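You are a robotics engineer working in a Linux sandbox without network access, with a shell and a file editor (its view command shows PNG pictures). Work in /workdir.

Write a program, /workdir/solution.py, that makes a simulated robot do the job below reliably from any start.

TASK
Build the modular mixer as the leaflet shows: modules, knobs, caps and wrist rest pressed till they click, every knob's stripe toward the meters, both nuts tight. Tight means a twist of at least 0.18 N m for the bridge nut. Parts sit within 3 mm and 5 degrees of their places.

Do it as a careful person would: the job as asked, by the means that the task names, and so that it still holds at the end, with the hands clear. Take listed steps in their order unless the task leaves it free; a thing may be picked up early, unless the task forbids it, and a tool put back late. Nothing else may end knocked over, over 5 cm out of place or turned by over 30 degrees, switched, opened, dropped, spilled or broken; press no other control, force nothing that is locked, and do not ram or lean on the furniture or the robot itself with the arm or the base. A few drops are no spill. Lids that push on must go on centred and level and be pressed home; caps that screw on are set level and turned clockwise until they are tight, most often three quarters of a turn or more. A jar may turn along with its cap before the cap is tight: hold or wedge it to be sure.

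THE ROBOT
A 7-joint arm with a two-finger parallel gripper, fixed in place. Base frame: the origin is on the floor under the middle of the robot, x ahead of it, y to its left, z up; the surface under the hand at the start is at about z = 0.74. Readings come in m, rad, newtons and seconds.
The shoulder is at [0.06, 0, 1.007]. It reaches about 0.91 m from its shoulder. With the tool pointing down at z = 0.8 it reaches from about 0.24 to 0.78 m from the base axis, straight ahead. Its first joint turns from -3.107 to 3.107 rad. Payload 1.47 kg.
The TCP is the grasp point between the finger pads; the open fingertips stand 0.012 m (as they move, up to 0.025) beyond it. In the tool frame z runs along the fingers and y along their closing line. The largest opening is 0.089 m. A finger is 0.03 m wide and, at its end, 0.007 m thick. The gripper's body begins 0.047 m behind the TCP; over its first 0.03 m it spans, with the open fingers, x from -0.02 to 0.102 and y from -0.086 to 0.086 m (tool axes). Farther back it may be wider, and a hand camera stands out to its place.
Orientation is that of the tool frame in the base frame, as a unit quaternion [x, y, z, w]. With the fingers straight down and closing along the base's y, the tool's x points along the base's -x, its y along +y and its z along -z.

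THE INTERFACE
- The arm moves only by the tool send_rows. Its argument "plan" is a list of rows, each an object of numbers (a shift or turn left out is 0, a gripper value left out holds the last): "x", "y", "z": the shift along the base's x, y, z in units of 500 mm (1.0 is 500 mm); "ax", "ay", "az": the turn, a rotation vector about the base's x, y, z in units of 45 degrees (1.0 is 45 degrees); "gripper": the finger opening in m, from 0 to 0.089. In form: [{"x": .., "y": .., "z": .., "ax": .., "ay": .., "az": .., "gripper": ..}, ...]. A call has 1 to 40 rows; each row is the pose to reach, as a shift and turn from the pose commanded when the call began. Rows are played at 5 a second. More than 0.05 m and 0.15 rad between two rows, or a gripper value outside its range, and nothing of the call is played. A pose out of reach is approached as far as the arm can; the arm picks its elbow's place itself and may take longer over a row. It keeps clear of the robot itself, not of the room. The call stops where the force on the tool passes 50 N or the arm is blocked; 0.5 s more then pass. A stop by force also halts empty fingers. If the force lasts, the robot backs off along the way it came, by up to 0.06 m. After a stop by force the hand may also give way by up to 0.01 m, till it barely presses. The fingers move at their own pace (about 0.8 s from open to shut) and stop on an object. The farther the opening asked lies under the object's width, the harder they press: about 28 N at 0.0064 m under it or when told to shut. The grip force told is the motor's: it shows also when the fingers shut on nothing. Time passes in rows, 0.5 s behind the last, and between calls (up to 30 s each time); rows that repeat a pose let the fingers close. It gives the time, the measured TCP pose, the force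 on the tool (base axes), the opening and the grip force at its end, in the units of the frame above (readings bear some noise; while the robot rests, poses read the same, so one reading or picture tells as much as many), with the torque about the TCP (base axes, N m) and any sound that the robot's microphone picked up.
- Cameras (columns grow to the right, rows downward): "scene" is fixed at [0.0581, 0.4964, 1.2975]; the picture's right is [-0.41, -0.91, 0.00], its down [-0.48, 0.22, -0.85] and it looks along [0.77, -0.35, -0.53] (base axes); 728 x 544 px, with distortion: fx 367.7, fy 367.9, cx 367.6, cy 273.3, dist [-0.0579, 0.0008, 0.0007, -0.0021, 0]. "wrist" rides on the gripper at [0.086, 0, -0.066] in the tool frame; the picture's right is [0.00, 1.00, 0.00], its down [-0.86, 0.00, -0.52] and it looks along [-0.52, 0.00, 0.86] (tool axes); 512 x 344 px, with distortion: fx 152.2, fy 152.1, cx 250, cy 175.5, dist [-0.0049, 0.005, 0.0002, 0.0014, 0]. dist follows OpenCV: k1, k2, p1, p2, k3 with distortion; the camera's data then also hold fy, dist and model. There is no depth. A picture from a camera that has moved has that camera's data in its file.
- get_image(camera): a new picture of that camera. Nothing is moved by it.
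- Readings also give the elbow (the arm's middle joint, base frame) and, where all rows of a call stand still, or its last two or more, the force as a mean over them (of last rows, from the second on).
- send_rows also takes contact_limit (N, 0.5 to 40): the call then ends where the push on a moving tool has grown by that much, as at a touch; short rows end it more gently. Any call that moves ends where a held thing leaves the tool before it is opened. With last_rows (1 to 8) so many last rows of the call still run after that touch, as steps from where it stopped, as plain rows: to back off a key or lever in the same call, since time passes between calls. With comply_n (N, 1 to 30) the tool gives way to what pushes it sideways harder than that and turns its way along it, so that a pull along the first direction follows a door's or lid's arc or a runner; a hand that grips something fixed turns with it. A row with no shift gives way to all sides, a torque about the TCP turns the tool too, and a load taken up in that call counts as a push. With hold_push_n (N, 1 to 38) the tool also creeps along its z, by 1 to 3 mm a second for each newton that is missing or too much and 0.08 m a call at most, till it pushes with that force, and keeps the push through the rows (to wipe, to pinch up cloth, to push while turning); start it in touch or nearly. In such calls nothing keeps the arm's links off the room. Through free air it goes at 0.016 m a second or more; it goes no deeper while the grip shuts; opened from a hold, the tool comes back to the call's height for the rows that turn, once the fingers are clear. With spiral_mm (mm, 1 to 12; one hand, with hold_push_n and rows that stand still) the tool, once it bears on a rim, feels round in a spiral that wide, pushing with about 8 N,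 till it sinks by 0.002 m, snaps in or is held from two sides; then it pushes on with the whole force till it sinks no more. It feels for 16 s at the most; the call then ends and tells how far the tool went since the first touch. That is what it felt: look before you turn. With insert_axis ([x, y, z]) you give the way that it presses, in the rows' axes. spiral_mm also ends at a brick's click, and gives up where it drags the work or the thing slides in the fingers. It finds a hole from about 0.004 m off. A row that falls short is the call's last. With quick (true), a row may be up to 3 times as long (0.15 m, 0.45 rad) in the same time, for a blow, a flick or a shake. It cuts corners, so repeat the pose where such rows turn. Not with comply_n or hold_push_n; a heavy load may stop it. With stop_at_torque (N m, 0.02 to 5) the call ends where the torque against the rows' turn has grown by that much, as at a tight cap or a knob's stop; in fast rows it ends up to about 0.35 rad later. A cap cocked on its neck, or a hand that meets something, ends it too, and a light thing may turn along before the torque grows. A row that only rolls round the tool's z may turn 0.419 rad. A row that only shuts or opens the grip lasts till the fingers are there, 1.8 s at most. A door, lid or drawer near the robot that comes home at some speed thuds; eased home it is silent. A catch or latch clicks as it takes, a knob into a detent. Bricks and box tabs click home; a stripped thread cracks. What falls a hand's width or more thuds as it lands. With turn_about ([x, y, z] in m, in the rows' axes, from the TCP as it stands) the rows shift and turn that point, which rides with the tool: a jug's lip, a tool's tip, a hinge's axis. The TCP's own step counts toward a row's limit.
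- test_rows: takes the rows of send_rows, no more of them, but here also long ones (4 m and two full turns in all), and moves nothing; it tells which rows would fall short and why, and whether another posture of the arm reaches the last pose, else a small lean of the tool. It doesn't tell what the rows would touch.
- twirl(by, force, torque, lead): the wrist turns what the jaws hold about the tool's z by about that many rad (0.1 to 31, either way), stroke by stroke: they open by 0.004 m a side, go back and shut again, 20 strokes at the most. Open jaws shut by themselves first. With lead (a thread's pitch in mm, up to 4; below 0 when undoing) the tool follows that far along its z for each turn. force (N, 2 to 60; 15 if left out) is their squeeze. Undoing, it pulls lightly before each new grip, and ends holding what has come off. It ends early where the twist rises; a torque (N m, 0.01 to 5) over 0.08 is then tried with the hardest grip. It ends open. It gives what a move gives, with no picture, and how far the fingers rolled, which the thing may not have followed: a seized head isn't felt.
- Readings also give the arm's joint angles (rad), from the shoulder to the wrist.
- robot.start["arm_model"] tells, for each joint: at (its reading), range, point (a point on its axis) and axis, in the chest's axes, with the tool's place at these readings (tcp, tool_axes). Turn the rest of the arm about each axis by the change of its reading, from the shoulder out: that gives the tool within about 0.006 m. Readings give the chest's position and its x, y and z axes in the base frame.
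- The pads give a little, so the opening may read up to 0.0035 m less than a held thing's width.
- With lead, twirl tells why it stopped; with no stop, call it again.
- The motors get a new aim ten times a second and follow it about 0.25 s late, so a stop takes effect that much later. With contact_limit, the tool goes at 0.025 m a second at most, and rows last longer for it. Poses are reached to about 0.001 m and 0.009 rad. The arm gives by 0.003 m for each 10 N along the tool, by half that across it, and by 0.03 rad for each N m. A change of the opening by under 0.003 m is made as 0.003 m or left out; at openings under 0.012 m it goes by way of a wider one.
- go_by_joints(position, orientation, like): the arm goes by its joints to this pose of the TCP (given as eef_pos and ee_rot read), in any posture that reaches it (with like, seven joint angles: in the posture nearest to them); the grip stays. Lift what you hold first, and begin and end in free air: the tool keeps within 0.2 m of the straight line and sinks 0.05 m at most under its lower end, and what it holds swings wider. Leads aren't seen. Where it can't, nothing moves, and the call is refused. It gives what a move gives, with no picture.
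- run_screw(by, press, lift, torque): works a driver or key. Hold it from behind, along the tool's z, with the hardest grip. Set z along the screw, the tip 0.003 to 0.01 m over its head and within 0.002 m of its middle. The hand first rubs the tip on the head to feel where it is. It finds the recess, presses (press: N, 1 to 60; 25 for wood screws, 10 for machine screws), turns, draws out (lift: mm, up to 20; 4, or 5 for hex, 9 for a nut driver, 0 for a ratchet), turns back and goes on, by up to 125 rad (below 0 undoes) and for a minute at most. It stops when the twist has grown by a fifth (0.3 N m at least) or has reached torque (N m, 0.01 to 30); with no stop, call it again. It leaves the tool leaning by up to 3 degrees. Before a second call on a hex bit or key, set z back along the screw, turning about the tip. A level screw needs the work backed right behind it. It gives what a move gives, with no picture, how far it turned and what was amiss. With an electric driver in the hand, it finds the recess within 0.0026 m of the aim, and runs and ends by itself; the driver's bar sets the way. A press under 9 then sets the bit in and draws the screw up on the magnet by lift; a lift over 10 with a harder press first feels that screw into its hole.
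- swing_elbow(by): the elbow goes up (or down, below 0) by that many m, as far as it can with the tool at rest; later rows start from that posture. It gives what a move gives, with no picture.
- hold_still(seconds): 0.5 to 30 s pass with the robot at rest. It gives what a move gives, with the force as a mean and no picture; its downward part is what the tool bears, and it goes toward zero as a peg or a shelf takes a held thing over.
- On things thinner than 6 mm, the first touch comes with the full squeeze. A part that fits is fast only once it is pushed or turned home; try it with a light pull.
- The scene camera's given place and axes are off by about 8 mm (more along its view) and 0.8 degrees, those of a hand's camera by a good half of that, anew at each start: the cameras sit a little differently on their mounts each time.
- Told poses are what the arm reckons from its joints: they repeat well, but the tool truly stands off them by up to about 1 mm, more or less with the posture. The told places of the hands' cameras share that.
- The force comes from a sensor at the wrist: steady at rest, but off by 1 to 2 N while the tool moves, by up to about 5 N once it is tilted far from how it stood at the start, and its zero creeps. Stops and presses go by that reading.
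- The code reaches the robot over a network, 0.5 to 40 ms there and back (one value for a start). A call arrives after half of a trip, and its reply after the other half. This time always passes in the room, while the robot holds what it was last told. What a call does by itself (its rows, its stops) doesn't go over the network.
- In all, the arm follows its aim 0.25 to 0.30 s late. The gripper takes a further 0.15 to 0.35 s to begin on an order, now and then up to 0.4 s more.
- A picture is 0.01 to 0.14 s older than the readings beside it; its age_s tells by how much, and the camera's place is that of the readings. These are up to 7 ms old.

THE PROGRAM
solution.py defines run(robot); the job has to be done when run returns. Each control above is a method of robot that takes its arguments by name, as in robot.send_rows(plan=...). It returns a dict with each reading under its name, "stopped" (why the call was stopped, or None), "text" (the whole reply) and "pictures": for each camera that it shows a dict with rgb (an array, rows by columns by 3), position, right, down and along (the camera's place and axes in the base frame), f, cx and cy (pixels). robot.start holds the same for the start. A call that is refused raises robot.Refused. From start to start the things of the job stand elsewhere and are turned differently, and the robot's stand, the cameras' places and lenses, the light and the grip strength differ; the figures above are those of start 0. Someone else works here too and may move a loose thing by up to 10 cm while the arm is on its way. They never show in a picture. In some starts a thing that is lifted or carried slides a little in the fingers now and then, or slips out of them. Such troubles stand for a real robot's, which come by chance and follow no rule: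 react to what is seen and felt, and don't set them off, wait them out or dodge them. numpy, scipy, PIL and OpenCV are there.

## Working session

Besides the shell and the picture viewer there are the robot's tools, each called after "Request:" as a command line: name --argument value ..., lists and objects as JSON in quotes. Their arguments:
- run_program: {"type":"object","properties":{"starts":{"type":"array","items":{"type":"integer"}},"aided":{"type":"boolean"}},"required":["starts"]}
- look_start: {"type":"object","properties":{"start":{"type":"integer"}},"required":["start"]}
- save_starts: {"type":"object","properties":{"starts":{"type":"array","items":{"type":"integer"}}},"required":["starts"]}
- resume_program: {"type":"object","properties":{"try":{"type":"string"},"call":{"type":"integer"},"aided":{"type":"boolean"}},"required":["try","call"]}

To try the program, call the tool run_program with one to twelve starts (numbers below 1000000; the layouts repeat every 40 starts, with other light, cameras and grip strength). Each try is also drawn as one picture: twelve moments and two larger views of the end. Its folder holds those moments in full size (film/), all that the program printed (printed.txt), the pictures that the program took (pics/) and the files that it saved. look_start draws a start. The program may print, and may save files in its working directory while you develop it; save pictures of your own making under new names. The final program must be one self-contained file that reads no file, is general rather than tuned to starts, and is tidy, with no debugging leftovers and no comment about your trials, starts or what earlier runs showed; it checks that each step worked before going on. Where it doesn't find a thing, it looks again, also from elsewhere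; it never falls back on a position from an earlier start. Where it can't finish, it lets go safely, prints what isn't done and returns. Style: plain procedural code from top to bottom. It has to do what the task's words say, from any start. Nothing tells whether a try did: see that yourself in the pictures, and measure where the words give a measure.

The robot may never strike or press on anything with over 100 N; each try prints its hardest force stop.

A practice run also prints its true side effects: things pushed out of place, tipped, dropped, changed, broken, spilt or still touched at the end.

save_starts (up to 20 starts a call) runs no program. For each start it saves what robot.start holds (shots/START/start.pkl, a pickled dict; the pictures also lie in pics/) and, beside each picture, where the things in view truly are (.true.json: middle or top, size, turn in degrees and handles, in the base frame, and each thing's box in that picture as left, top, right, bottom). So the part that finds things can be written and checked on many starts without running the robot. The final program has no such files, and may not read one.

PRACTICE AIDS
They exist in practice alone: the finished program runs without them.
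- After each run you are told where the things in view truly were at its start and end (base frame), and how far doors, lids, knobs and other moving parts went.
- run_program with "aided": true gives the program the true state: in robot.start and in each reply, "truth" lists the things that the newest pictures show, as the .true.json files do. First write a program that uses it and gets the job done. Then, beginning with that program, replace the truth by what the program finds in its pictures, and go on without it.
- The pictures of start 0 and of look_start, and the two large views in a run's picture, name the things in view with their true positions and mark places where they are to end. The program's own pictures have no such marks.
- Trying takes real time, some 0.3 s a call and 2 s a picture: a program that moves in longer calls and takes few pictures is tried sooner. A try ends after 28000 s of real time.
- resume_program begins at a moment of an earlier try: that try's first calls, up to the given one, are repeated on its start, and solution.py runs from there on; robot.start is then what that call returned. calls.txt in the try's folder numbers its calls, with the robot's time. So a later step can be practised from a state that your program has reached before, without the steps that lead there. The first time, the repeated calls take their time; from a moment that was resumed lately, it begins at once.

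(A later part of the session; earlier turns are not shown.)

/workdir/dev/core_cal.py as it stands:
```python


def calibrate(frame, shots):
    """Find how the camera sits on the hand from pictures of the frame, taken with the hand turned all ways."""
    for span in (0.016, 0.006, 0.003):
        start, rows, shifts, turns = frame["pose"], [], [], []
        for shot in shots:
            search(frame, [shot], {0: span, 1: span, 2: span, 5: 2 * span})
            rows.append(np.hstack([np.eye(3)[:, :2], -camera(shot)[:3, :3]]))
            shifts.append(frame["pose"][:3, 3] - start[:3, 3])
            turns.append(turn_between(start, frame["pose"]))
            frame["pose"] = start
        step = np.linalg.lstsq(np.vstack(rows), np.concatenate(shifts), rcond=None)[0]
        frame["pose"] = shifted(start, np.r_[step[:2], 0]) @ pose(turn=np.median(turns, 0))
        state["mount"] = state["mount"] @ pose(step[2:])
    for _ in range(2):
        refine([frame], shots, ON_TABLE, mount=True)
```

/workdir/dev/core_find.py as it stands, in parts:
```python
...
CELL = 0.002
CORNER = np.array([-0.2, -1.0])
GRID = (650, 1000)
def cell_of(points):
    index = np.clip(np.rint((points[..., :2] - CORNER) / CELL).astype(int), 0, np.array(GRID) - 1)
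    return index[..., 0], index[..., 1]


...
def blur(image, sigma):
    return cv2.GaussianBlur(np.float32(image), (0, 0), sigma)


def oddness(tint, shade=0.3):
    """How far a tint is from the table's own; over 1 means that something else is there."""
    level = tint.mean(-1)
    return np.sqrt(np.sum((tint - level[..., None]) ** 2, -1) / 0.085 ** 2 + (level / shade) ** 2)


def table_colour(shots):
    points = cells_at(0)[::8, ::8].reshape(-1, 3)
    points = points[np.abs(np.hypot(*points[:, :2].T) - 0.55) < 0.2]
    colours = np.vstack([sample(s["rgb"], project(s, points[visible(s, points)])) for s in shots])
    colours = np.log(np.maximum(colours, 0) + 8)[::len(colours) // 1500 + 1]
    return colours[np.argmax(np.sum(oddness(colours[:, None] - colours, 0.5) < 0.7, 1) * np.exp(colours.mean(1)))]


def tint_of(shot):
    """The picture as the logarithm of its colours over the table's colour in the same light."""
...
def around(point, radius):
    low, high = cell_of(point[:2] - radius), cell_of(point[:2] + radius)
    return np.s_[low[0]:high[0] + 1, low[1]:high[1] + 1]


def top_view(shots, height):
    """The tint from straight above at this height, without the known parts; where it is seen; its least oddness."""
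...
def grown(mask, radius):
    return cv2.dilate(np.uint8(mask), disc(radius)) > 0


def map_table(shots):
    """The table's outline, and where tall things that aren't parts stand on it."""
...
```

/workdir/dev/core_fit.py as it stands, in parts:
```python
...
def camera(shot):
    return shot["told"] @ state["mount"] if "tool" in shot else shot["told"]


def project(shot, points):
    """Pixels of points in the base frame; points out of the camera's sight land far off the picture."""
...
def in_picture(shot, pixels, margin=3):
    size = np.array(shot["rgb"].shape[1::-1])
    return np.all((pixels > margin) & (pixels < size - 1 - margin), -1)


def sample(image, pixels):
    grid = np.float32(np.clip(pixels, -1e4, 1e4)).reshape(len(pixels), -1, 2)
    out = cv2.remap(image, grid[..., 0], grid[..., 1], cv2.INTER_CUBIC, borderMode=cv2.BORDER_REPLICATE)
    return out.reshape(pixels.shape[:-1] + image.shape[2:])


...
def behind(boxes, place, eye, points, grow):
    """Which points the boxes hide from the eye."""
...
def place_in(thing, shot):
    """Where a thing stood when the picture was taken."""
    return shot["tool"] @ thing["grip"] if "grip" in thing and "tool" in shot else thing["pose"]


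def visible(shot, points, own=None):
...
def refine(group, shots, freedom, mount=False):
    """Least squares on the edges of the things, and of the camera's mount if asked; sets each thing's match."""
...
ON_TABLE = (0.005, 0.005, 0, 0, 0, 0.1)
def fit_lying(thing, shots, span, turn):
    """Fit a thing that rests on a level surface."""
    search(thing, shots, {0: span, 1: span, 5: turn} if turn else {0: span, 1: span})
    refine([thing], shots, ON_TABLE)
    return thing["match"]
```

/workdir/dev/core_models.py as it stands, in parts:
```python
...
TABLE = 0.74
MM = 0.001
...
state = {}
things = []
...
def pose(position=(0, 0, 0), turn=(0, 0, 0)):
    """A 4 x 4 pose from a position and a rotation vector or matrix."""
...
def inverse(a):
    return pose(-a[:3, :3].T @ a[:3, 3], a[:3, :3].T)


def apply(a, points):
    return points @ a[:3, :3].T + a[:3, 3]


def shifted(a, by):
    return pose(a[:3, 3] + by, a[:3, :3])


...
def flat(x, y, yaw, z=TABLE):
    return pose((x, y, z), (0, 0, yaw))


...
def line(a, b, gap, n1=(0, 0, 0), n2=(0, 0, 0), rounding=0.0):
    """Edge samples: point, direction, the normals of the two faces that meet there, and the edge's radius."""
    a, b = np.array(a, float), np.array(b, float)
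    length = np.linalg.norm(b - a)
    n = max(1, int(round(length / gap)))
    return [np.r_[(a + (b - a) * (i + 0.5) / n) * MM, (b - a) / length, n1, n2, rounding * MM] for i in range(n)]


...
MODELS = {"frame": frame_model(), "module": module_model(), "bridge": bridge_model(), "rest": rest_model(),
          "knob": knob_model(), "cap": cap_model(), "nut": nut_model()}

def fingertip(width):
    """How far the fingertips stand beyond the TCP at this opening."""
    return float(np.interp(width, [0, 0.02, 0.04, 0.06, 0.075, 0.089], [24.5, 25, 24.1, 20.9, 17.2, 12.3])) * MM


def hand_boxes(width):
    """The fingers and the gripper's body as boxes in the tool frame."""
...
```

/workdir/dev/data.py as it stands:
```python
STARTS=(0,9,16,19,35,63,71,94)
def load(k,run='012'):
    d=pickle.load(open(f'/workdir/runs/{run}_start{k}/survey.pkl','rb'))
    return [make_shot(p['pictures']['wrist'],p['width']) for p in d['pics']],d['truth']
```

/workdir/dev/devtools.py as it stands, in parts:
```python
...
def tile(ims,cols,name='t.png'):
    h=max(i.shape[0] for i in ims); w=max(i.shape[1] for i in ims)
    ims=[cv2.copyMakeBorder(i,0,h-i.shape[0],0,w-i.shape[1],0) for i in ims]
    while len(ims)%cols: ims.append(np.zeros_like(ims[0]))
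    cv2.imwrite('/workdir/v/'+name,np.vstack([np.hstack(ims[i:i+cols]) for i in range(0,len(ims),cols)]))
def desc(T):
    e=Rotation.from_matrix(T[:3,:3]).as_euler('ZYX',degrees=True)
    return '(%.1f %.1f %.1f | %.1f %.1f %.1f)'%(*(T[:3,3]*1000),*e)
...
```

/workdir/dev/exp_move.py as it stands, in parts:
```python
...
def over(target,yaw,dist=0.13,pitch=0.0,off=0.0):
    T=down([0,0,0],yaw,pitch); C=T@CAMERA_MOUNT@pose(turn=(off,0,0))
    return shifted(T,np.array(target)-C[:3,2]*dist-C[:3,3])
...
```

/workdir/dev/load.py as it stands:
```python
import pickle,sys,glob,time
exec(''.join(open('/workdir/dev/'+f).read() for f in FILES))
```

View /workdir/v/t.png

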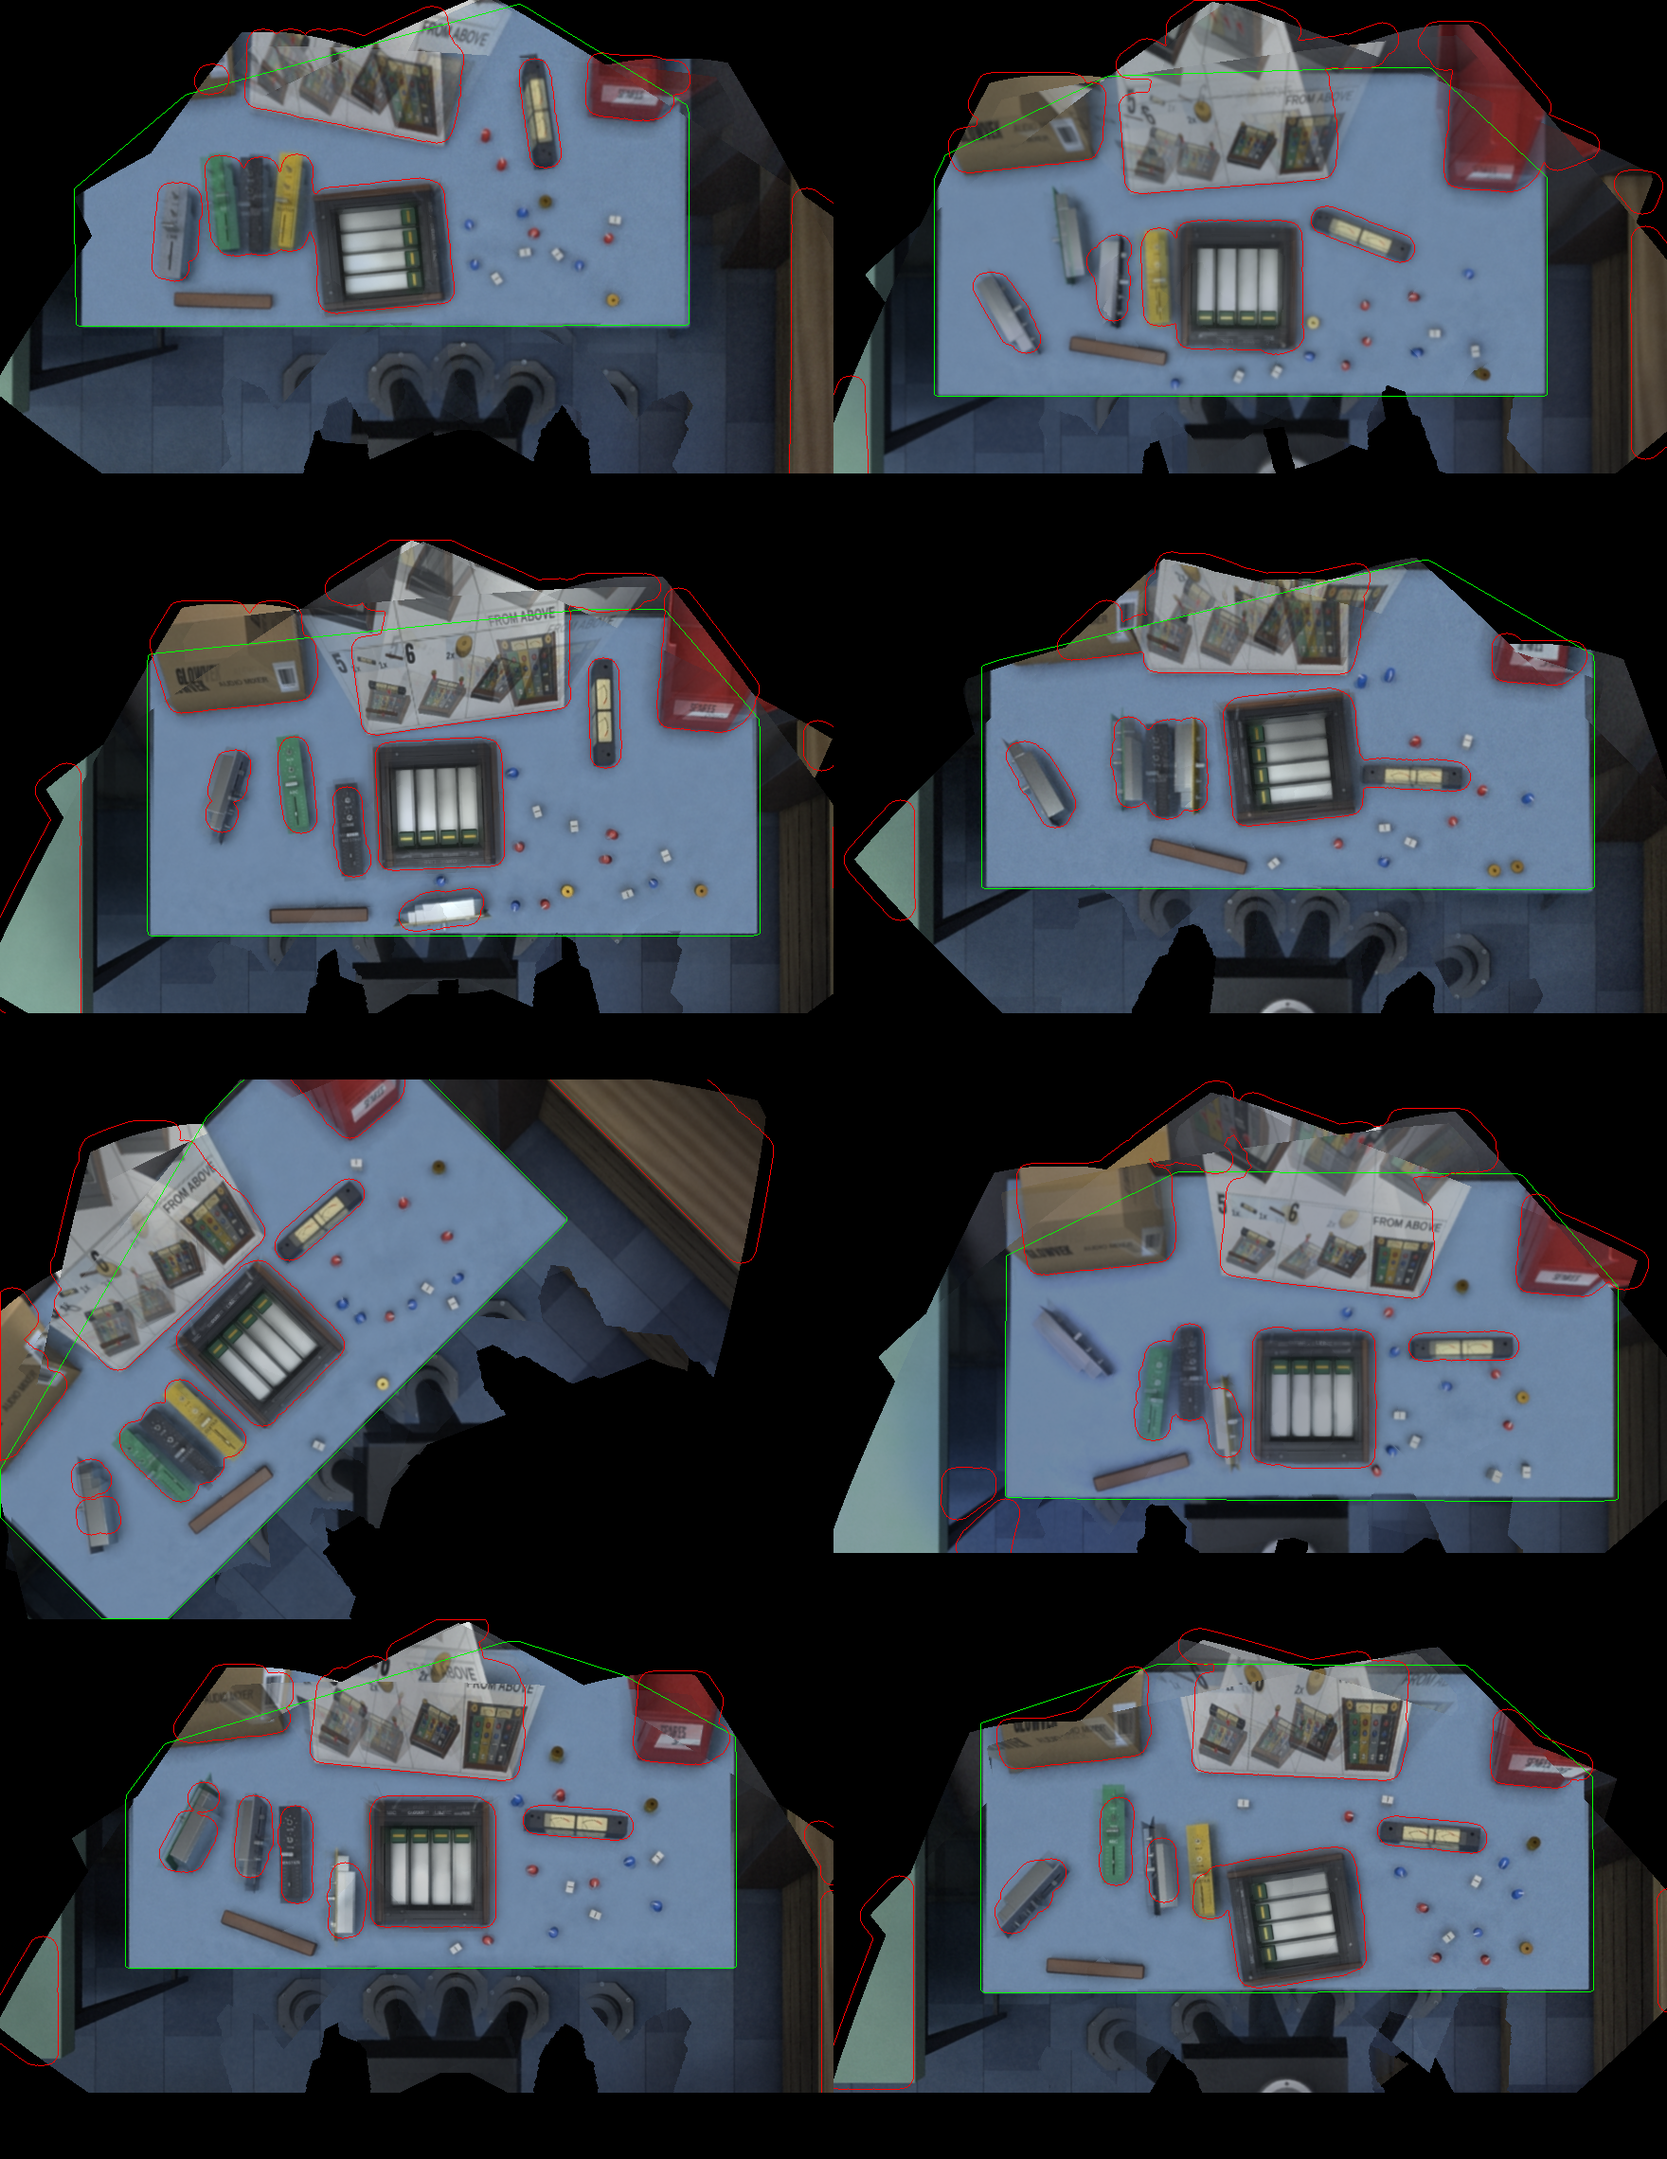

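```bash
cd /workdir; python3 - <<'E'
s=open('dev/core_cal.py').read()
s=s.replace("for span in (0.016, 0.006, 0.003):","for span, depth in ((0.016, 0.026), (0.006, 0.008), (0.003, 0.003)):").replace("{0: span, 1: span, 2: span, 5: 2 * span}","{0: span, 1: span, 2: depth, 5: 2 * span}")
open('dev/core_cal.py','w').write(s)
s=open('dev/core_models.py').read()
s=s.replace('''

def fingertip(''','''SIDES = [(0, 0, -1), (0, 0, 1), (0, 1, 0), (0, -1, 0), (1, 0, 0), (-1, 0, 0)]
RESTS_ON = {"module": [SIDES[0], (0.999, 0, -0.044), (-0.999, 0, -0.044)], "bridge": SIDES[:4], "rest": SIDES[:4],
            "knob": SIDES[:3], "cap": SIDES[:3] + SIDES[4:5], "nut": SIDES[:3]}
SMALL = ("knob", "cap", "nut")


def middle(thing):
    return apply(thing["pose"], MODELS[thing["kind"]]["middle"])


def resting(kind, down, x, y, yaw, floor=TABLE):
    """The pose of a part with that side down and its middle over x, y; yaw is the heading of its longest level axis."""
    shape = MODELS[kind]
    up = -np.array(down) / np.linalg.norm(down)
    long = np.eye(3)[np.argmax(shape["half"] * (np.abs(up) < 0.5))]
    across = np.cross(up, long) / np.linalg.norm(np.cross(up, long))
    place = flat(0, 0, yaw) @ pose(turn=np.array([np.cross(across, up), across, up]))
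    centre = apply(place, shape["middle"])
    return shifted(place, (x - centre[0], y - centre[1], floor - apply(place, shape["corners"])[:, 2].min()))


def fingertip(''')
open('dev/core_models.py','w').write(s)
E
cat > dev/core_parts.py <<'E'


# ---------------------------------------------------------------- finding the parts

def box_scores(layers, angles):
    """Best score and angle of a pattern at each cell; a layer is a map, a weight, and the outer and inner
    half sizes in mm of the band that the map is averaged over."""
    u, v = np.mgrid[-40:41, -40:41] * 2 * CELL / MM
    scores = []
    for angle in angles:
        along, across = np.abs(u * np.cos(angle) + v * np.sin(angle)), np.abs(v * np.cos(angle) - u * np.sin(angle))
        score = 0
        for image, weight, outer, inner in layers:
            band = (along < outer[0]) & (across < outer[1]) & ~((along < inner[0]) & (across < inner[1]))
            score = score + cv2.filter2D(blur(image, 0.8)[::2, ::2], -1, np.float32(band * weight / band.sum()))
        scores.append(score)
    return [a.repeat(2, 0).repeat(2, 1) for a in (np.max(scores, 0), angles[np.argmax(scores, 0)])]


def peaks(score, least, apart, count):
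    """The highest cells of a map, each as its index and its place."""
    score, found = score.copy(), []
    while len(found) < count and score.max() > least:
        index = np.unravel_index(score.argmax(), GRID)
        found.append((index, CORNER + CELL * np.array(index)))
        score[around(found[-1][1], apart)] = least
    return found


def nearest(shots, point, count):
    shots = [s for s in shots if in_picture(s, project(s, point), 12)
             and not behind(hand_boxes(s["width"]), s["tool"], camera(s)[:3, 3], point[None], 0.003)[0]]
    return sorted(shots, key=lambda s: np.linalg.norm(camera(s)[:3, 3] - point))[:count]


def frame_guesses(shots):
    tint, seen, _ = top_view(shots, 0.045)
    odd = np.where(seen, np.minimum(oddness(tint) / 2, 1), 0.5) * state["top"]
    dark = np.clip(-tint.mean(2), 0, 0.8) * state["top"]
    score, angle = box_scores([(odd, 1, (112, 112), (0, 0)), (dark, 1, (114, 114), (92, 92)),
                               (odd, -0.6, (140, 140), (126, 126))], np.radians(np.arange(0, 90, 2)))
    return [flat(*place, angle[index]) for index, place in peaks(score, 0.5, 0.04, 3)]


def mark_score(thing, shots):
    """Above zero if the pictures show the part's dark marks where its pose puts them, below zero if they don't."""
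    marks, scores = MODELS[thing["kind"]]["marks"], [0.0]
    for shot in shots if len(marks) else ():
        place = place_in(thing, shot)
        points, beside = apply(place, marks[:, :3]), marks[:, 3:6] @ place[:3, :3].T
        sight = camera(shot)[:3, 3] - points
        facing = np.sum(sight * (marks[:, 6:] @ place[:3, :3].T), 1) / np.linalg.norm(sight, axis=1)
        seen = (facing > 0.25) & visible(shot, points, thing)
        on, left, right = (sample(tint_of(shot), project(shot, points + s * beside)).mean(1) for s in (0, 1, -1))
        scores += list(np.clip((np.minimum(left, right) - on) / 0.12 - 1, -1, 1)[seen])
    return np.sum(scores) / (len(scores) + 3)


def colour_at(thing, points, shots):
    """The usual tint at these points of a part, as redness, greenness and brightness."""
    tints = [np.zeros((0, 3))]
    for shot in shots:
        at = apply(place_in(thing, shot), points)
        tints.append(sample(tint_of(shot), project(shot, at))[visible(shot, at, thing)])
    tints = np.vstack(tints)
    return shades(np.median(tints, 0)) if len(tints) > 2 else None


def shades(tint):
    return tint @ np.array([[1, -0.5, 1 / 3], [0, 1, 1 / 3], [-1, -0.5, 1 / 3]], np.float32)


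def long_guesses(shots):
    tint, seen, _ = top_view(shots, 0.032)
    odd = np.minimum(oddness(tint) / 2, 1) * (seen & state["top"] & ~state["tall"])
    score, angle = box_scores([(odd, 1, (86, 13), (0, 0)), (odd, -0.4, (122, 13), (108, 13)),
                               (odd, -0.4, (86, 34), (86, 24))], np.radians(np.arange(0, 180, 3)))
    return [(*place, angle[index]) for index, place in peaks(score, 0.3, 0.016, 40)]
E
cat > dev/f4.py <<'E'
FILES=['core_models.py','core_fit.py','core_cal.py','core_find.py','core_parts.py','devtools.py','data.py']
exec(open('/workdir/dev/load.py').read())
M=pickle.load(open('/workdir/dev/mounts.pkl','rb'))
ims=[]
def show(t): return np.uint8(np.clip(np.exp(t)*np.array([110,135,165]),0,255))[...,::-1].copy()
FR={}
for k in STARTS:
    shots,tr=load(k); state['mount']=np.eye(4); things[:]=[]
    f=[t for t in tr if 'frame' in t['name']][0]; T=flat(*f['centre'][:2],np.radians(f['yaw']))
    t0=time.time()
    state['table']=table_colour(shots[:8]); map_table(shots[:8]); G=frame_guesses(shots[:8]); print(k,[desc(inverse(T)@g) for g in G[:2]],'%.1f'%(time.time()-t0))
    res=[]
    for q in range(4):
        state['mount']=np.eye(4); fr={'kind':'frame','pose':G[0]@pose(turn=(0,0,q*np.pi/2))}; things[:]=[fr]; calibrate(fr,shots[8:]); res.append((fr['match'],fr['pose'],state['mount']))
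    print('   ',['%.2f'%r[0] for r in res],end=' ')
    _,fr['pose'],state['mount']=max(res,key=lambda r:r[0]); refine([fr],shots,ON_TABLE,mount=True); print(desc(inverse(T)@fr['pose']),desc(inverse(M[k])@state['mount']),'%.1f'%(time.time()-t0)); FR[k]=fr
    state['tall'][:]=False
    L=long_guesses(shots)
    tint,seen,_=top_view(shots,0.032); im=show(tint); im[~seen]=0
    for i,(x,y,a) in enumerate(L):
        p=[cell_of(np.array([x+s*.09*np.cos(a),y+s*.09*np.sin(a)]))[::-1] for s in (-1,1)]
        cv2.line(im,tuple(map(int,p[0])),tuple(map(int,p[1])),(0,0,255) if i<10 else (0,255,255),1)
    ims.append(im[::-1,::-1][80:450,150:850].copy() if k!=35 else im[::-1,::-1][150:600,:700].copy())
pickle.dump(FR,open('/workdir/dev/frames.pkl','wb'))
tile(ims,2)
E
python3 dev/f4.py
```

```text
0 ['(2.9 8.7 0.0 | 178.0 0.0 0.0)', '(2.5 -33.4 0.0 | 180.0 0.0 0.0)'] 3.0
    ['0.55', '0.29', '0.81', '0.40'] (1.1 -1.4 -0.0 | -0.5 0.0 0.0) (-0.0 -0.0 -0.0 | -0.0 0.0 -0.0) 7.7
9 ['(-3.0 -5.0 0.0 | -88.0 0.0 0.0)', '(39.0 -5.0 0.0 | -90.0 0.0 0.0)'] 2.9
    ['0.27', '0.79', '0.34', '0.48'] (-0.7 -0.6 -0.0 | -0.3 0.0 0.0) (-0.0 -0.0 0.0 | 0.0 0.0 -0.0) 7.2
16 ['(-16.1 -1.4 0.0 | -88.0 0.0 0.0)', '(25.9 -2.9 0.0 | -88.0 0.0 0.0)'] 2.8
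    ['0.28', '0.91', '0.40', '0.34'] (0.1 0.1 -0.0 | 0.3 -0.0 0.0) (0.0 -0.0 -0.0 | 0.0 -0.0 -0.0) 7.4
19 ['(0.2 2.0 0.0 | 0.0 0.0 0.0)', '(-0.4 -42.2 0.0 | 0.0 0.0 0.0)'] 2.8
    ['0.85', '0.34', '0.41', '0.22'] (0.8 -0.0 0.0 | -0.1 -0.0 0.0) (-0.0 0.0 0.0 | -0.0 0.0 0.0) 7.7
35 ['(-2.8 -1.4 0.0 | 91.0 0.0 0.0)', '(52.3 2.8 0.0 | 89.0 0.0 0.0)'] 2.9
    ['0.28', '0.31', '0.33', '0.85'] (1.8 0.0 0.0 | 0.3 0.0 0.0) (-0.0 -0.0 -0.0 | -0.0 0.0 -0.0) 7.7
63 ['(2.0 13.0 0.0 | 92.0 0.0 0.0)', '(6.0 -31.0 0.0 | 94.0 0.0 0.0)'] 2.8
    ['0.33', '0.37', '0.45', '0.76'] (0.8 -0.3 -0.0 | 0.0 0.0 0.0) (0.0 -0.1 -0.0 | -0.0 -0.0 -0.0) 7.6
71 ['(-6.0 2.0 0.0 | 92.0 0.0 0.0)', '(38.0 2.0 0.0 | 90.0 0.0 0.0)'] 2.9
    ['0.41', '0.60', '0.33', '0.87'] (0.5 -1.0 -0.0 | 0.0 -0.0 0.0) (0.0 -0.0 -0.0 | -0.0 -0.0 -0.0) 7.5
94 ['(2.0 -21.5 0.0 | -2.0 0.0 0.0)', '(7.9 20.1 0.0 | -4.0 0.0 0.0)'] 2.9
    ['0.56', '0.38', '0.45', '0.50'] (0.5 -16.4 0.0 | 0.4 -0.0 0.0) (-0.2 -0.3 -0.1 | 0.0 0.0 -0.0) 7.6
```

View /workdir/v/t.png

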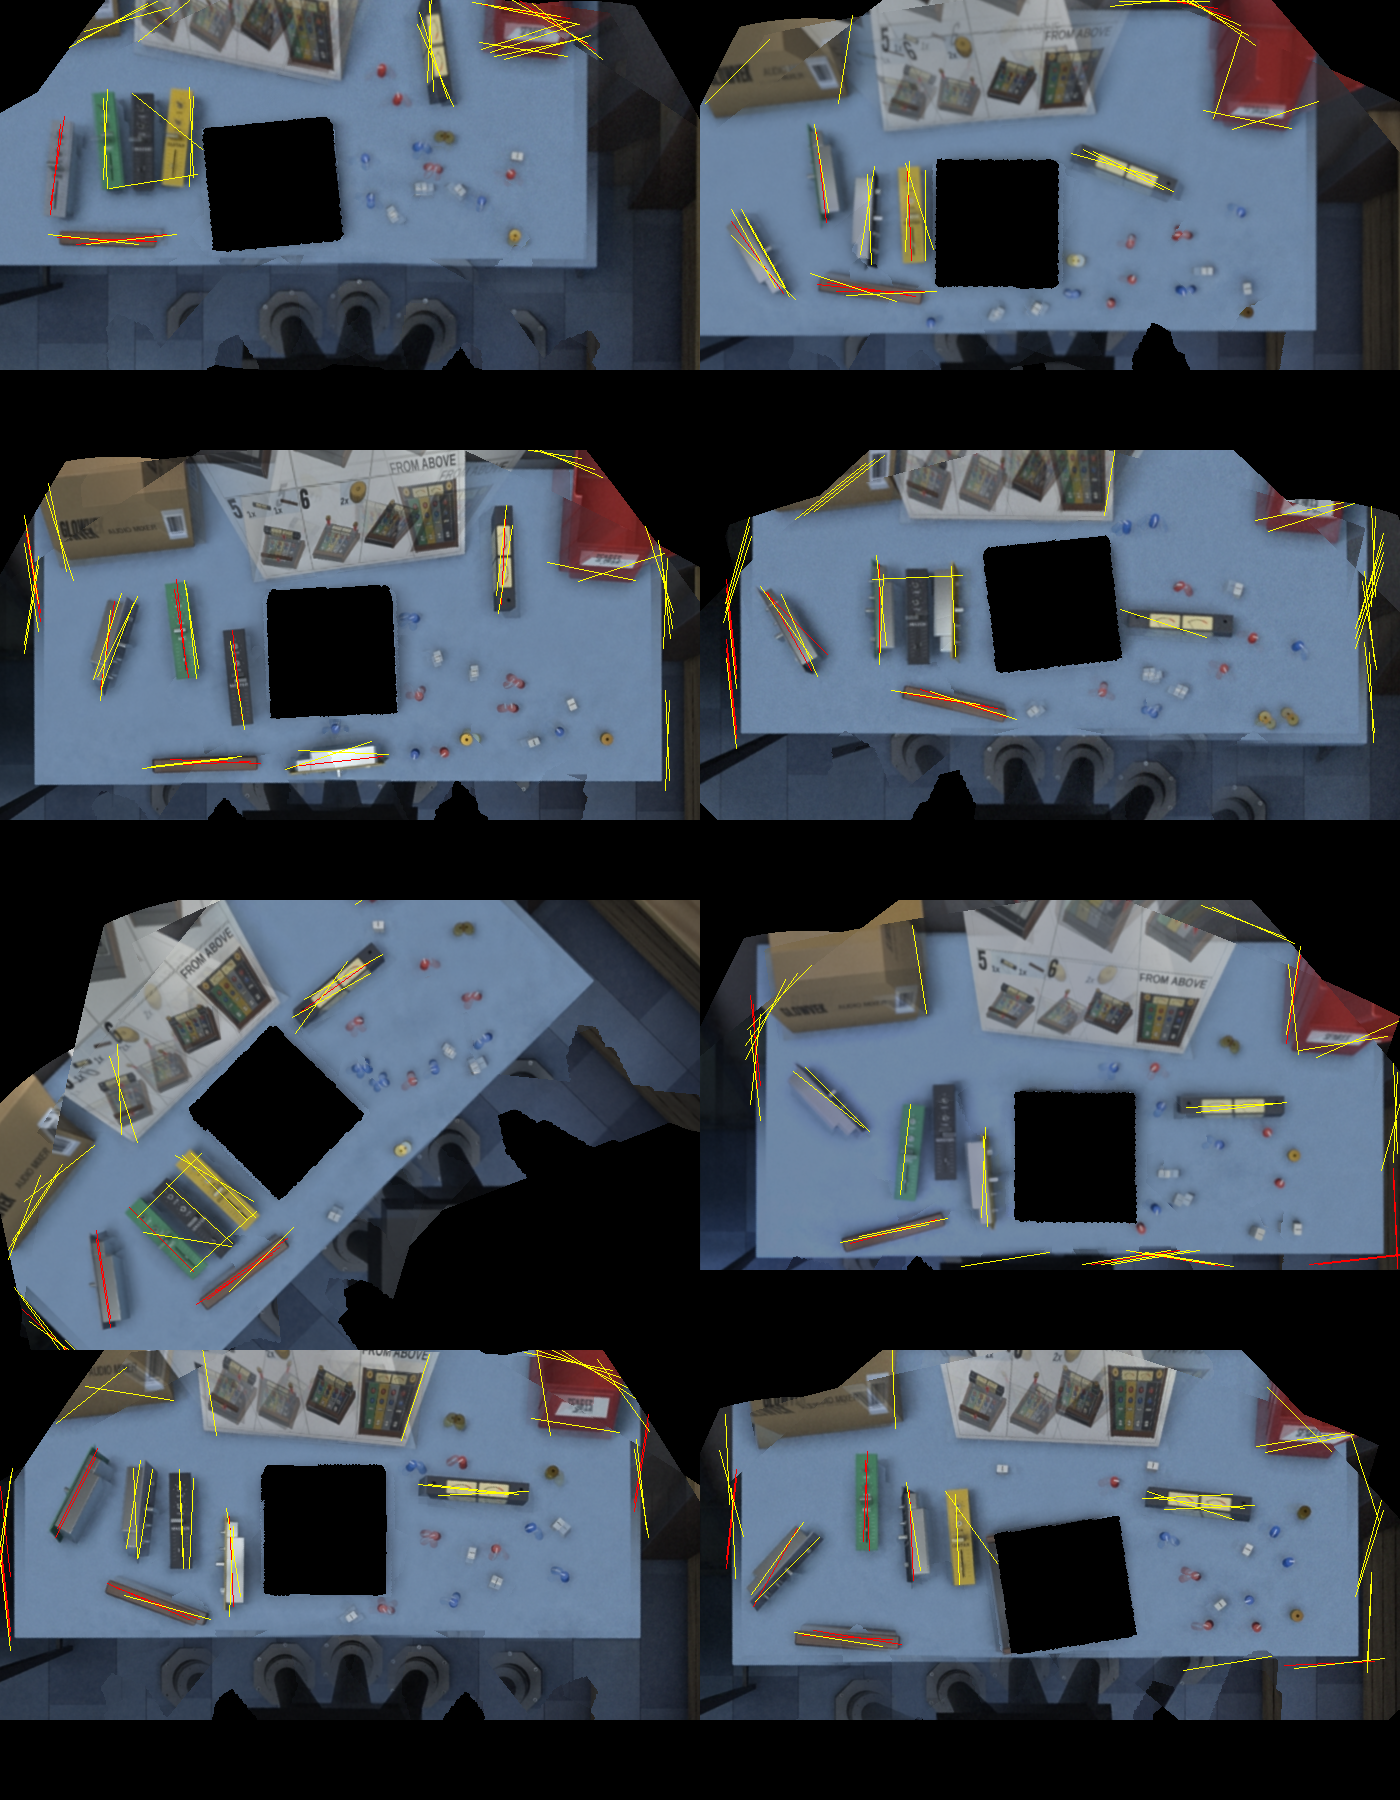

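```bash
cd /workdir; python3 - <<'E'
s=open('dev/core_parts.py').read()
a=s.index('def box_scores'); b=s.index('def peaks')
s=s[:a]+s[b:]
a=s.index('def frame_guesses'); b=s.index('def mark_score')
s=s[:a]+'''def outlines(shots, height, length, width, count):
    """The places and headings at which a level rectangle (in mm) at this height matches the edges best."""
    tint, seen, _ = top_view(shots, height * MM)
    gx, gy = (g * ~grown(~seen, 0.002)[..., None] for g in np.gradient(tint, axis=(0, 1)))
    c, s = (blur(g.sum(2), 0.9)[::2, ::2] for g in (gx * gx - gy * gy, 2 * gx * gy))
    odd = blur(np.minimum(oddness(tint), 1) * seen, 1)[::2, ::2]
    u, v = np.mgrid[-45:46, -45:46] * 2 * CELL / MM
    angles, scores = np.radians(np.arange(0, 180, 2.5)), []
    for angle in angles:
        along, across = np.abs(u * np.cos(angle) + v * np.sin(angle)), np.abs(v * np.cos(angle) - u * np.sin(angle))
        slope = c * np.cos(2 * angle) + s * np.sin(2 * angle)
        ends, sides = (1 - 0.06 / (np.sqrt(np.maximum(k * slope, 0)) + 0.06) for k in (1, -1))
        layers = [(sides, 1.0, np.maximum(1 - np.abs(across - width / 2) / 4, 0) * (along < length / 2)),
                  (ends, 0.5, np.maximum(1 - np.abs(along - length / 2) / 5, 0) * (across < width / 2)),
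                  (odd, 0.6, (along < length / 2) & (across < width / 2))]
        scores.append(sum(cv2.filter2D(np.float32(image), -1, np.float32(weight * band / band.sum()))
                          for image, weight, band in layers))
    score, angle = (a.repeat(2, 0).repeat(2, 1) for a in (np.max(scores, 0), angles[np.argmax(scores, 0)]))
    return [(*place, angle[index]) for index, place in peaks(score * state["top"], 0.9, 0.014, count)]


'''+s[b:]
s=s[:s.index('def long_guesses')]
open('dev/core_parts.py','w').write(s)
E
cat > dev/f4.py <<'E'
FILES=['core_models.py','core_fit.py','core_cal.py','core_find.py','core_parts.py','devtools.py','data.py']
exec(open('/workdir/dev/load.py').read())
M=pickle.load(open('/workdir/dev/mounts.pkl','rb'))
ims=[]
def show(t): return np.uint8(np.clip(np.exp(t)*np.array([110,135,165]),0,255))[...,::-1].copy()
FR={}
for k in STARTS:
    shots,tr=load(k); state['mount']=np.eye(4); things[:]=[]
    f=[t for t in tr if 'frame' in t['name']][0]; T=flat(*f['centre'][:2],np.radians(f['yaw']))
    t0=time.time()
    state['table']=table_colour(shots[:8]); map_table(shots[:8]); G=[flat(*g) for g in outlines(shots[:8],45,233,244,3)]; print(k,[desc(inverse(T)@g) for g in G[:2]],'%.1f'%(time.time()-t0))
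    state['mount']=M[k]; fr={'kind':'frame','pose':T}; things[:]=[fr]; fit_lying(fr,shots[8:],0.002,0.01); FR[k]=fr
    tint,seen,_=top_view(shots,0.032); im=show(tint); im[~seen]=0
    for shape,col,n in (((37,189,43),(0,0,255),6),((41,158,36),(0,255,255),8),((30,207,36),(0,255,0),3),((14,206,30),(255,0,255),3)):
      L=outlines(shots,*shape,n)
      for i,(x,y,a) in enumerate(L):
        p=[cell_of(np.array([x+s*shape[1]/2e3*np.cos(a),y+s*shape[1]/2e3*np.sin(a)]))[::-1] for s in (-1,1)]
        cv2.line(im,tuple(map(int,p[0])),tuple(map(int,p[1])),col,1)
    print('%.1f'%(time.time()-t0))
    ims.append(im[::-1,::-1][80:450,150:850].copy() if k!=35 else im[::-1,::-1][200:570,:700].copy())
pickle.dump(FR,open('/workdir/dev/frames.pkl','wb'))
tile(ims,2)
E
python3 dev/f4.py
```

```text
0 ['(5.2 -7.6 0.0 | -178.5 0.0 0.0)', '(6.9 8.3 0.0 | -88.5 0.0 0.0)'] 3.4
15.9
9 ['(1.0 -5.0 0.0 | 0.0 0.0 0.0)', '(-23.0 -5.0 0.0 | 0.0 0.0 0.0)'] 3.3
16.3
16 ['(-0.1 -2.0 0.0 | 0.5 0.0 0.0)', '(16.1 1.4 0.0 | 0.5 0.0 0.0)'] 3.4
16.1
19 ['(2.5 -14.3 0.0 | 89.0 0.0 0.0)', '(0.2 2.0 0.0 | 89.0 0.0 0.0)'] 3.4
16.0
35 ['(-11.3 1.4 0.0 | 180.0 0.0 0.0)', '(8.5 -1.4 0.0 | 180.0 0.0 0.0)'] 3.3
15.7
63 ['(-2.0 5.0 0.0 | 180.0 0.0 0.0)', '(2.0 21.0 0.0 | 90.0 0.0 0.0)'] 3.5
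16.2
71 ['(-2.0 2.0 0.0 | 180.0 0.0 0.0)', '(-18.0 2.0 0.0 | 180.0 0.0 0.0)'] 3.4
16.0
94 ['(3.1 -13.6 0.0 | 89.5 0.0 0.0)', '(2.0 6.8 0.0 | 89.5 0.0 0.0)'] 3.4
15.7
```

View /workdir/v/t.png

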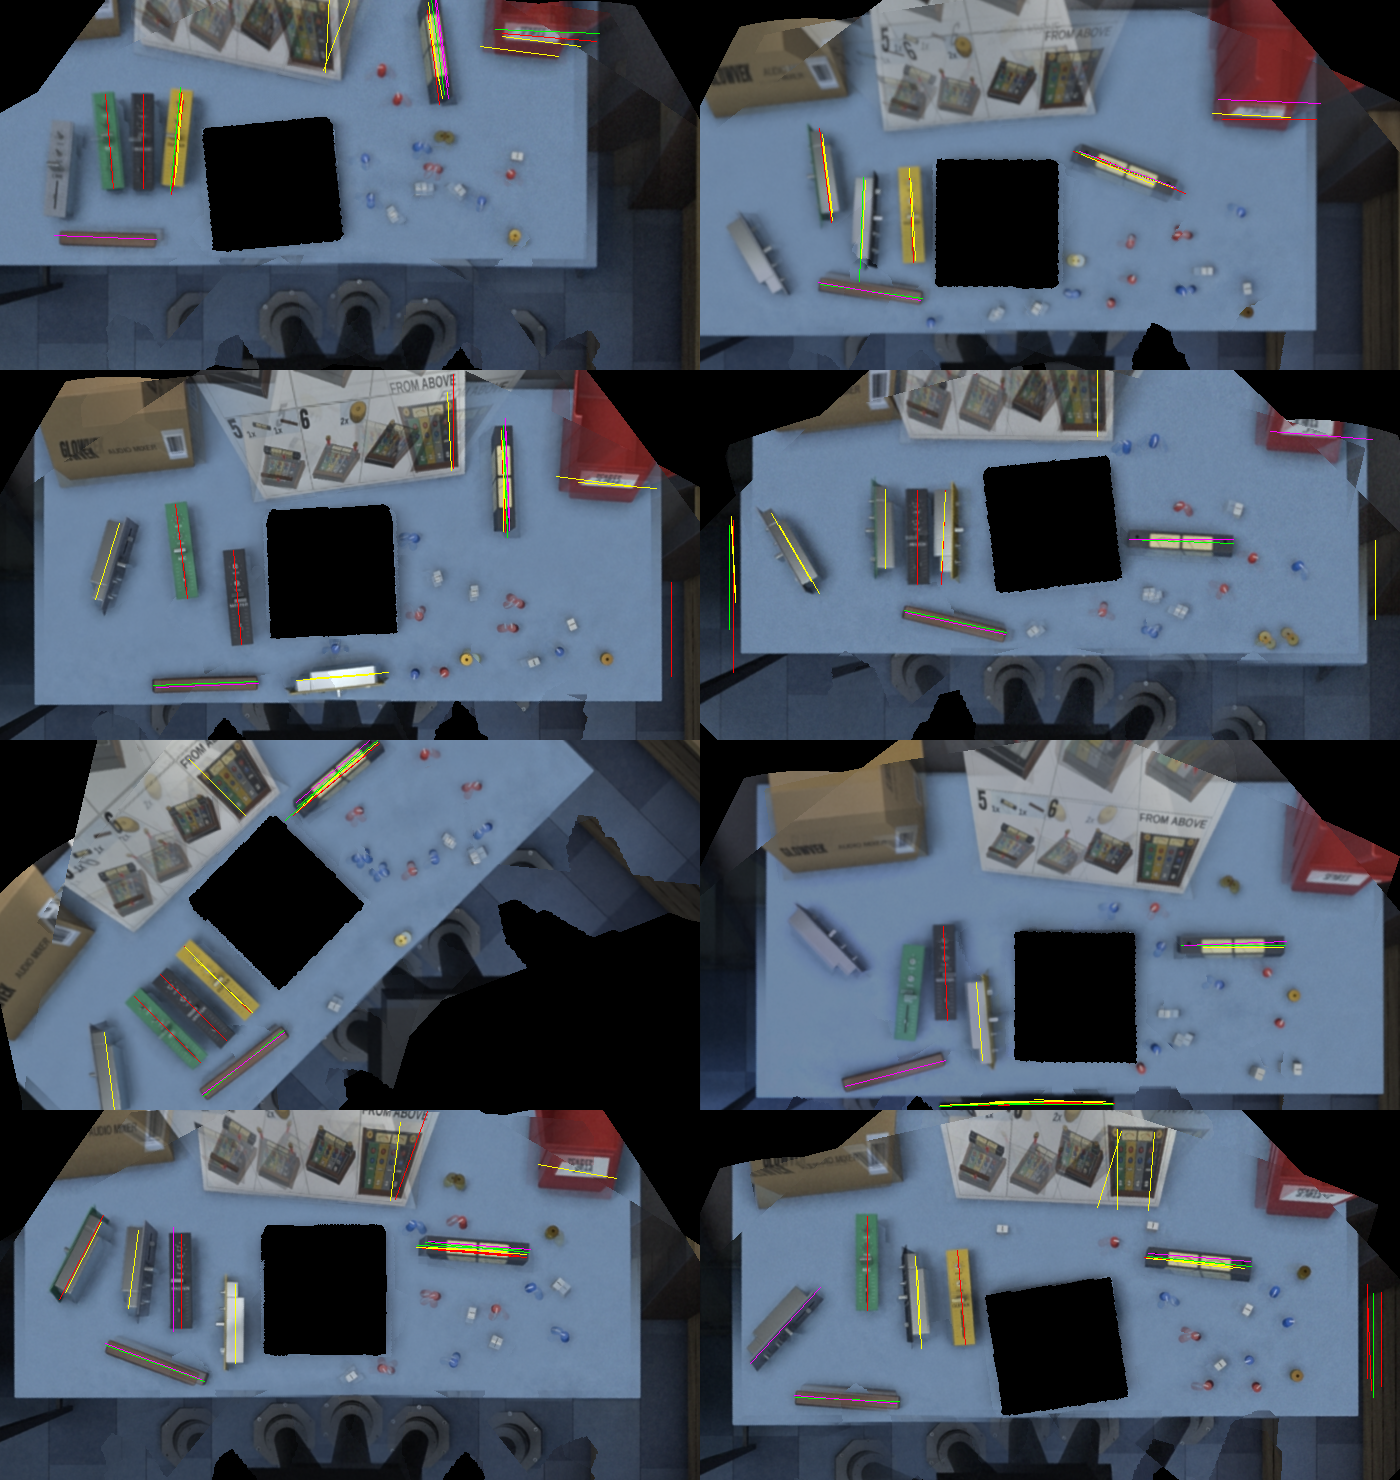

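```bash
cd /workdir; python3 - <<'E'
s=open('dev/core_parts.py').read()
s=s.replace('''    tint, seen, _ = top_view(shots, height * MM)
    gx,''','''    tint, seen, _ = top_view(shots, height * MM)
    window = ndimage.find_objects(np.uint8(seen & grown(state["top"], 0.04)))[0]
    tint, seen = tint[window], seen[window]
    gx,''').replace("1 - 0.06 / (np.sqrt(np.maximum(k * slope, 0)) + 0.06)","1 - 0.035 / (np.sqrt(np.maximum(k * slope, 0)) + 0.035)")
s=s.replace('''    score, angle = (a.repeat(2, 0).repeat(2, 1) for a in (np.max(scores, 0), angles[np.argmax(scores, 0)]))
    return [(*place, angle[index]) for index, place in peaks(score * state["top"], 0.9, 0.014, count)]''','''    score, angle = np.zeros(GRID), np.zeros(GRID)
    score[window][::2, ::2], angle[window][::2, ::2] = np.max(scores, 0), angles[np.argmax(scores, 0)]
    return [(*place, angle[index]) for index, place in peaks(score * ~grown(~state["top"], 0.016), 0.9, 0.014, count)]''')
s+='''def fitted(kind, place, shots, span, turn):
    """A part of this kind fitted near this pose, with a merit that says how well the pictures bear it out."""
    trial = {"kind": kind, "pose": place}
    shots = nearest(shots, middle(trial), 3)
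    trial["merit"] = fit_lying(trial, shots, span, turn) + 0.15 * mark_score(trial, shots) if shots else 0
    return trial
'''
open('dev/core_parts.py','w').write(s)
E
cat > dev/f5.py <<'E'
FILES=['core_models.py','core_fit.py','core_cal.py','core_find.py','core_parts.py','devtools.py','data.py']
exec(open('/workdir/dev/load.py').read())
M=pickle.load(open('/workdir/dev/mounts.pkl','rb')); FR=pickle.load(open('/workdir/dev/frames.pkl','rb'))
OUT={}
for k in map(int,sys.argv[1:]):
    shots,tr=load(k); state['mount']=M[k]; things[:]=[FR[k]]
    state['table']=table_colour(shots[:8]); map_table(shots); t0=time.time(); R=[]
    for kind,shape,faces,n in (('module',(37,189,43),[0],10),('module',(41,158,36),[1,2],12),('bridge',(31,207,35),[0,1,2,3],3),('rest',(15,206,29),[0,2],3)):
      for i,(x,y,a) in enumerate(outlines(shots,*shape,n)):
        H=[dict(fitted(kind,resting(kind,RESTS_ON[kind][f],x,y,a+e),shots,0.013,0.04),f=f,i=i) for f in faces for e in (0,np.pi)]
        H.sort(key=lambda h:-h['merit']); H[0]['second']=H[1]['merit']; R.append(H[0])
    print(k,'%.1f'%(time.time()-t0)); R.sort(key=lambda h:-h['merit']); acc=[]
    for h in R:
        if any(np.linalg.norm((middle(h)-middle(a))[:2])<0.03 and (a['kind']==h['kind'] and (a['f']>0)==(h['f']>0) or h['merit']<a['merit']-0.2) for a in acc) or h['merit']<0.42: continue
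        acc.append(h); near=min(tr,key=lambda t:np.linalg.norm(np.array(t['centre'][:2])-middle(h)[:2]))
        print('  ',h['kind'],h['f'],'#%d'%h['i'],'%.2f %.2f (%.2f)'%(h['merit'],h['match'],h['second']),near['name'][:8],near['tilt'],np.round((np.array(near['centre'][:2])-middle(h)[:2])*1e3))
    OUT[k]=acc
pickle.dump(OUT,open('/workdir/dev/long%s.pkl'%sys.argv[1],'wb'))
E
export OMP_NUM_THREADS=1; python3 dev/f5.py 0 9 16 19 > /tmp/a.txt & python3 dev/f5.py 35 63 71 94 > /tmp/b.txt; wait; cat /tmp/a.txt /tmp/b.txt
```

```text
0 12.4
   rest 0 #0 0.62 0.62 (0.62) line mod 0 [136.  91.]
   bridge 0 #0 0.61 0.58 (0.55) meter br 0 [ 0. -2.]
   module 0 #0 0.60 0.60 (0.41) guitar m 0 [-0. -1.]
   module 0 #1 0.58 0.58 (0.47) micropho 0 [ 0. -2.]
   module 0 #2 0.57 0.57 (0.46) master m 0 [-0. -1.]
   rest 2 #2 0.56 0.56 (0.55) meter br 0 [0. 7.]
   bridge 3 #2 0.45 0.45 (0.43) line mod 0 [136.  88.]
9 13.3
   bridge 0 #0 0.86 0.72 (0.82) meter br 0 [-1.  0.]
   rest 0 #0 0.77 0.77 (0.77) push-on  0 [ -70. -118.]
   module 0 #0 0.65 0.65 (0.48) guitar m 0 [-0. -0.]
   module 2 #3 0.59 0.59 (0.39) master m 87 [-0.  1.]
   module 2 #5 0.48 0.48 (0.40) line mod 87 [-2.  3.]
   module 2 #2 0.43 0.43 (0.38) micropho 87 [-1. -0.]
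16 12.6
   bridge 0 #0 0.91 0.77 (0.87) meter br 0 [-0. -0.]
   module 0 #0 0.82 0.82 (0.73) master m 0 [ 0. -1.]
   rest 0 #0 0.78 0.78 (0.78) master m 0 [178. -64.]
   module 2 #1 0.74 0.74 (0.63) guitar m 87 [-1. -0.]
   module 0 #1 0.72 0.72 (0.59) micropho 0 [-0. -1.]
   module 2 #8 0.68 0.68 (0.49) line mod 87 [1. 1.]
   module 1 #3 0.46 0.46 (0.40) guitar m 87 [-4. 30.]
19 12.5
   bridge 0 #0 0.93 0.79 (0.85) meter br 0 [-1. -0.]
   rest 0 #0 0.84 0.84 (0.84) guitar m 87 [186.  10.]
   module 2 #0 0.69 0.69 (0.55) guitar m 87 [-1.  1.]
   module 0 #0 0.66 0.66 (0.54) master m 0 [-0.  0.]
   module 2 #3 0.57 0.57 (0.48) micropho 87 [0. 1.]
   module 2 #4 0.55 0.55 (0.47) line mod 87 [0. 2.]
   module 1 #10 0.44 0.44 (0.38) micropho 87 [30.  1.]
35 13.5
   bridge 0 #0 0.94 0.81 (0.86) meter br 0 [-1.  1.]
   module 0 #0 0.74 0.74 (0.57) guitar m 0 [-0.  1.]
   rest 0 #0 0.71 0.71 (0.71) master m 0 [111.  97.]
   module 0 #1 0.60 0.60 (0.47) micropho 0 [-1.  0.]
   module 0 #2 0.59 0.59 (0.46) master m 0 [-1. -0.]
   module 2 #2 0.57 0.57 (0.51) line mod 87 [-2.  2.]
   bridge 3 #1 0.56 0.56 (0.41) master m 0 [111.  97.]
   bridge 1 #2 0.53 0.53 (0.50) meter br 0 [ 26. -30.]
   rest 0 #2 0.43 0.43 (0.43) fader ca 0 [-130.   47.]
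63 13.1
   bridge 0 #0 0.79 0.66 (0.67) meter br 0 [1. 1.]
   rest 0 #0 0.77 0.77 (0.77) micropho 0 [163. -24.]
   module 0 #0 0.63 0.63 (0.51) master m 0 [0. 1.]
   module 0 #1 0.57 0.57 (0.44) micropho 0 [-0.  1.]
   module 2 #0 0.53 0.53 (0.38) guitar m 87 [1. 1.]
   module 2 #6 0.43 0.43 (0.32) line mod 87 [-2.  4.]
71 13.1
   bridge 0 #0 0.98 0.85 (0.90) meter br 0 [-0. -1.]
   rest 0 #0 0.85 0.85 (0.85) master m 0 [161. -56.]
   module 0 #0 0.73 0.73 (0.62) master m 0 [1. 1.]
   module 2 #3 0.69 0.69 (0.58) guitar m 87 [-0.  1.]
   module 2 #5 0.62 0.62 (0.50) line mod 87 [1. 2.]
   module 2 #2 0.61 0.61 (0.52) micropho 87 [2. 2.]
94 13.1
   bridge 0 #0 0.99 0.86 (0.94) meter br 0 [ 0. -1.]
   rest 0 #0 0.84 0.84 (0.84) line mod 87 [146. 128.]
   module 0 #0 0.78 0.78 (0.56) guitar m 0 [ 1. -1.]
   module 2 #0 0.73 0.73 (0.60) master m 87 [ 0. -1.]
   module 0 #1 0.69 0.69 (0.54) micropho 0 [ 1. -1.]
   module 2 #8 0.68 0.68 (0.51) line mod 87 [ 1. -0.]
   rest 2 #2 0.52 0.52 (0.43) line mod 87 [-5.  9.]
```

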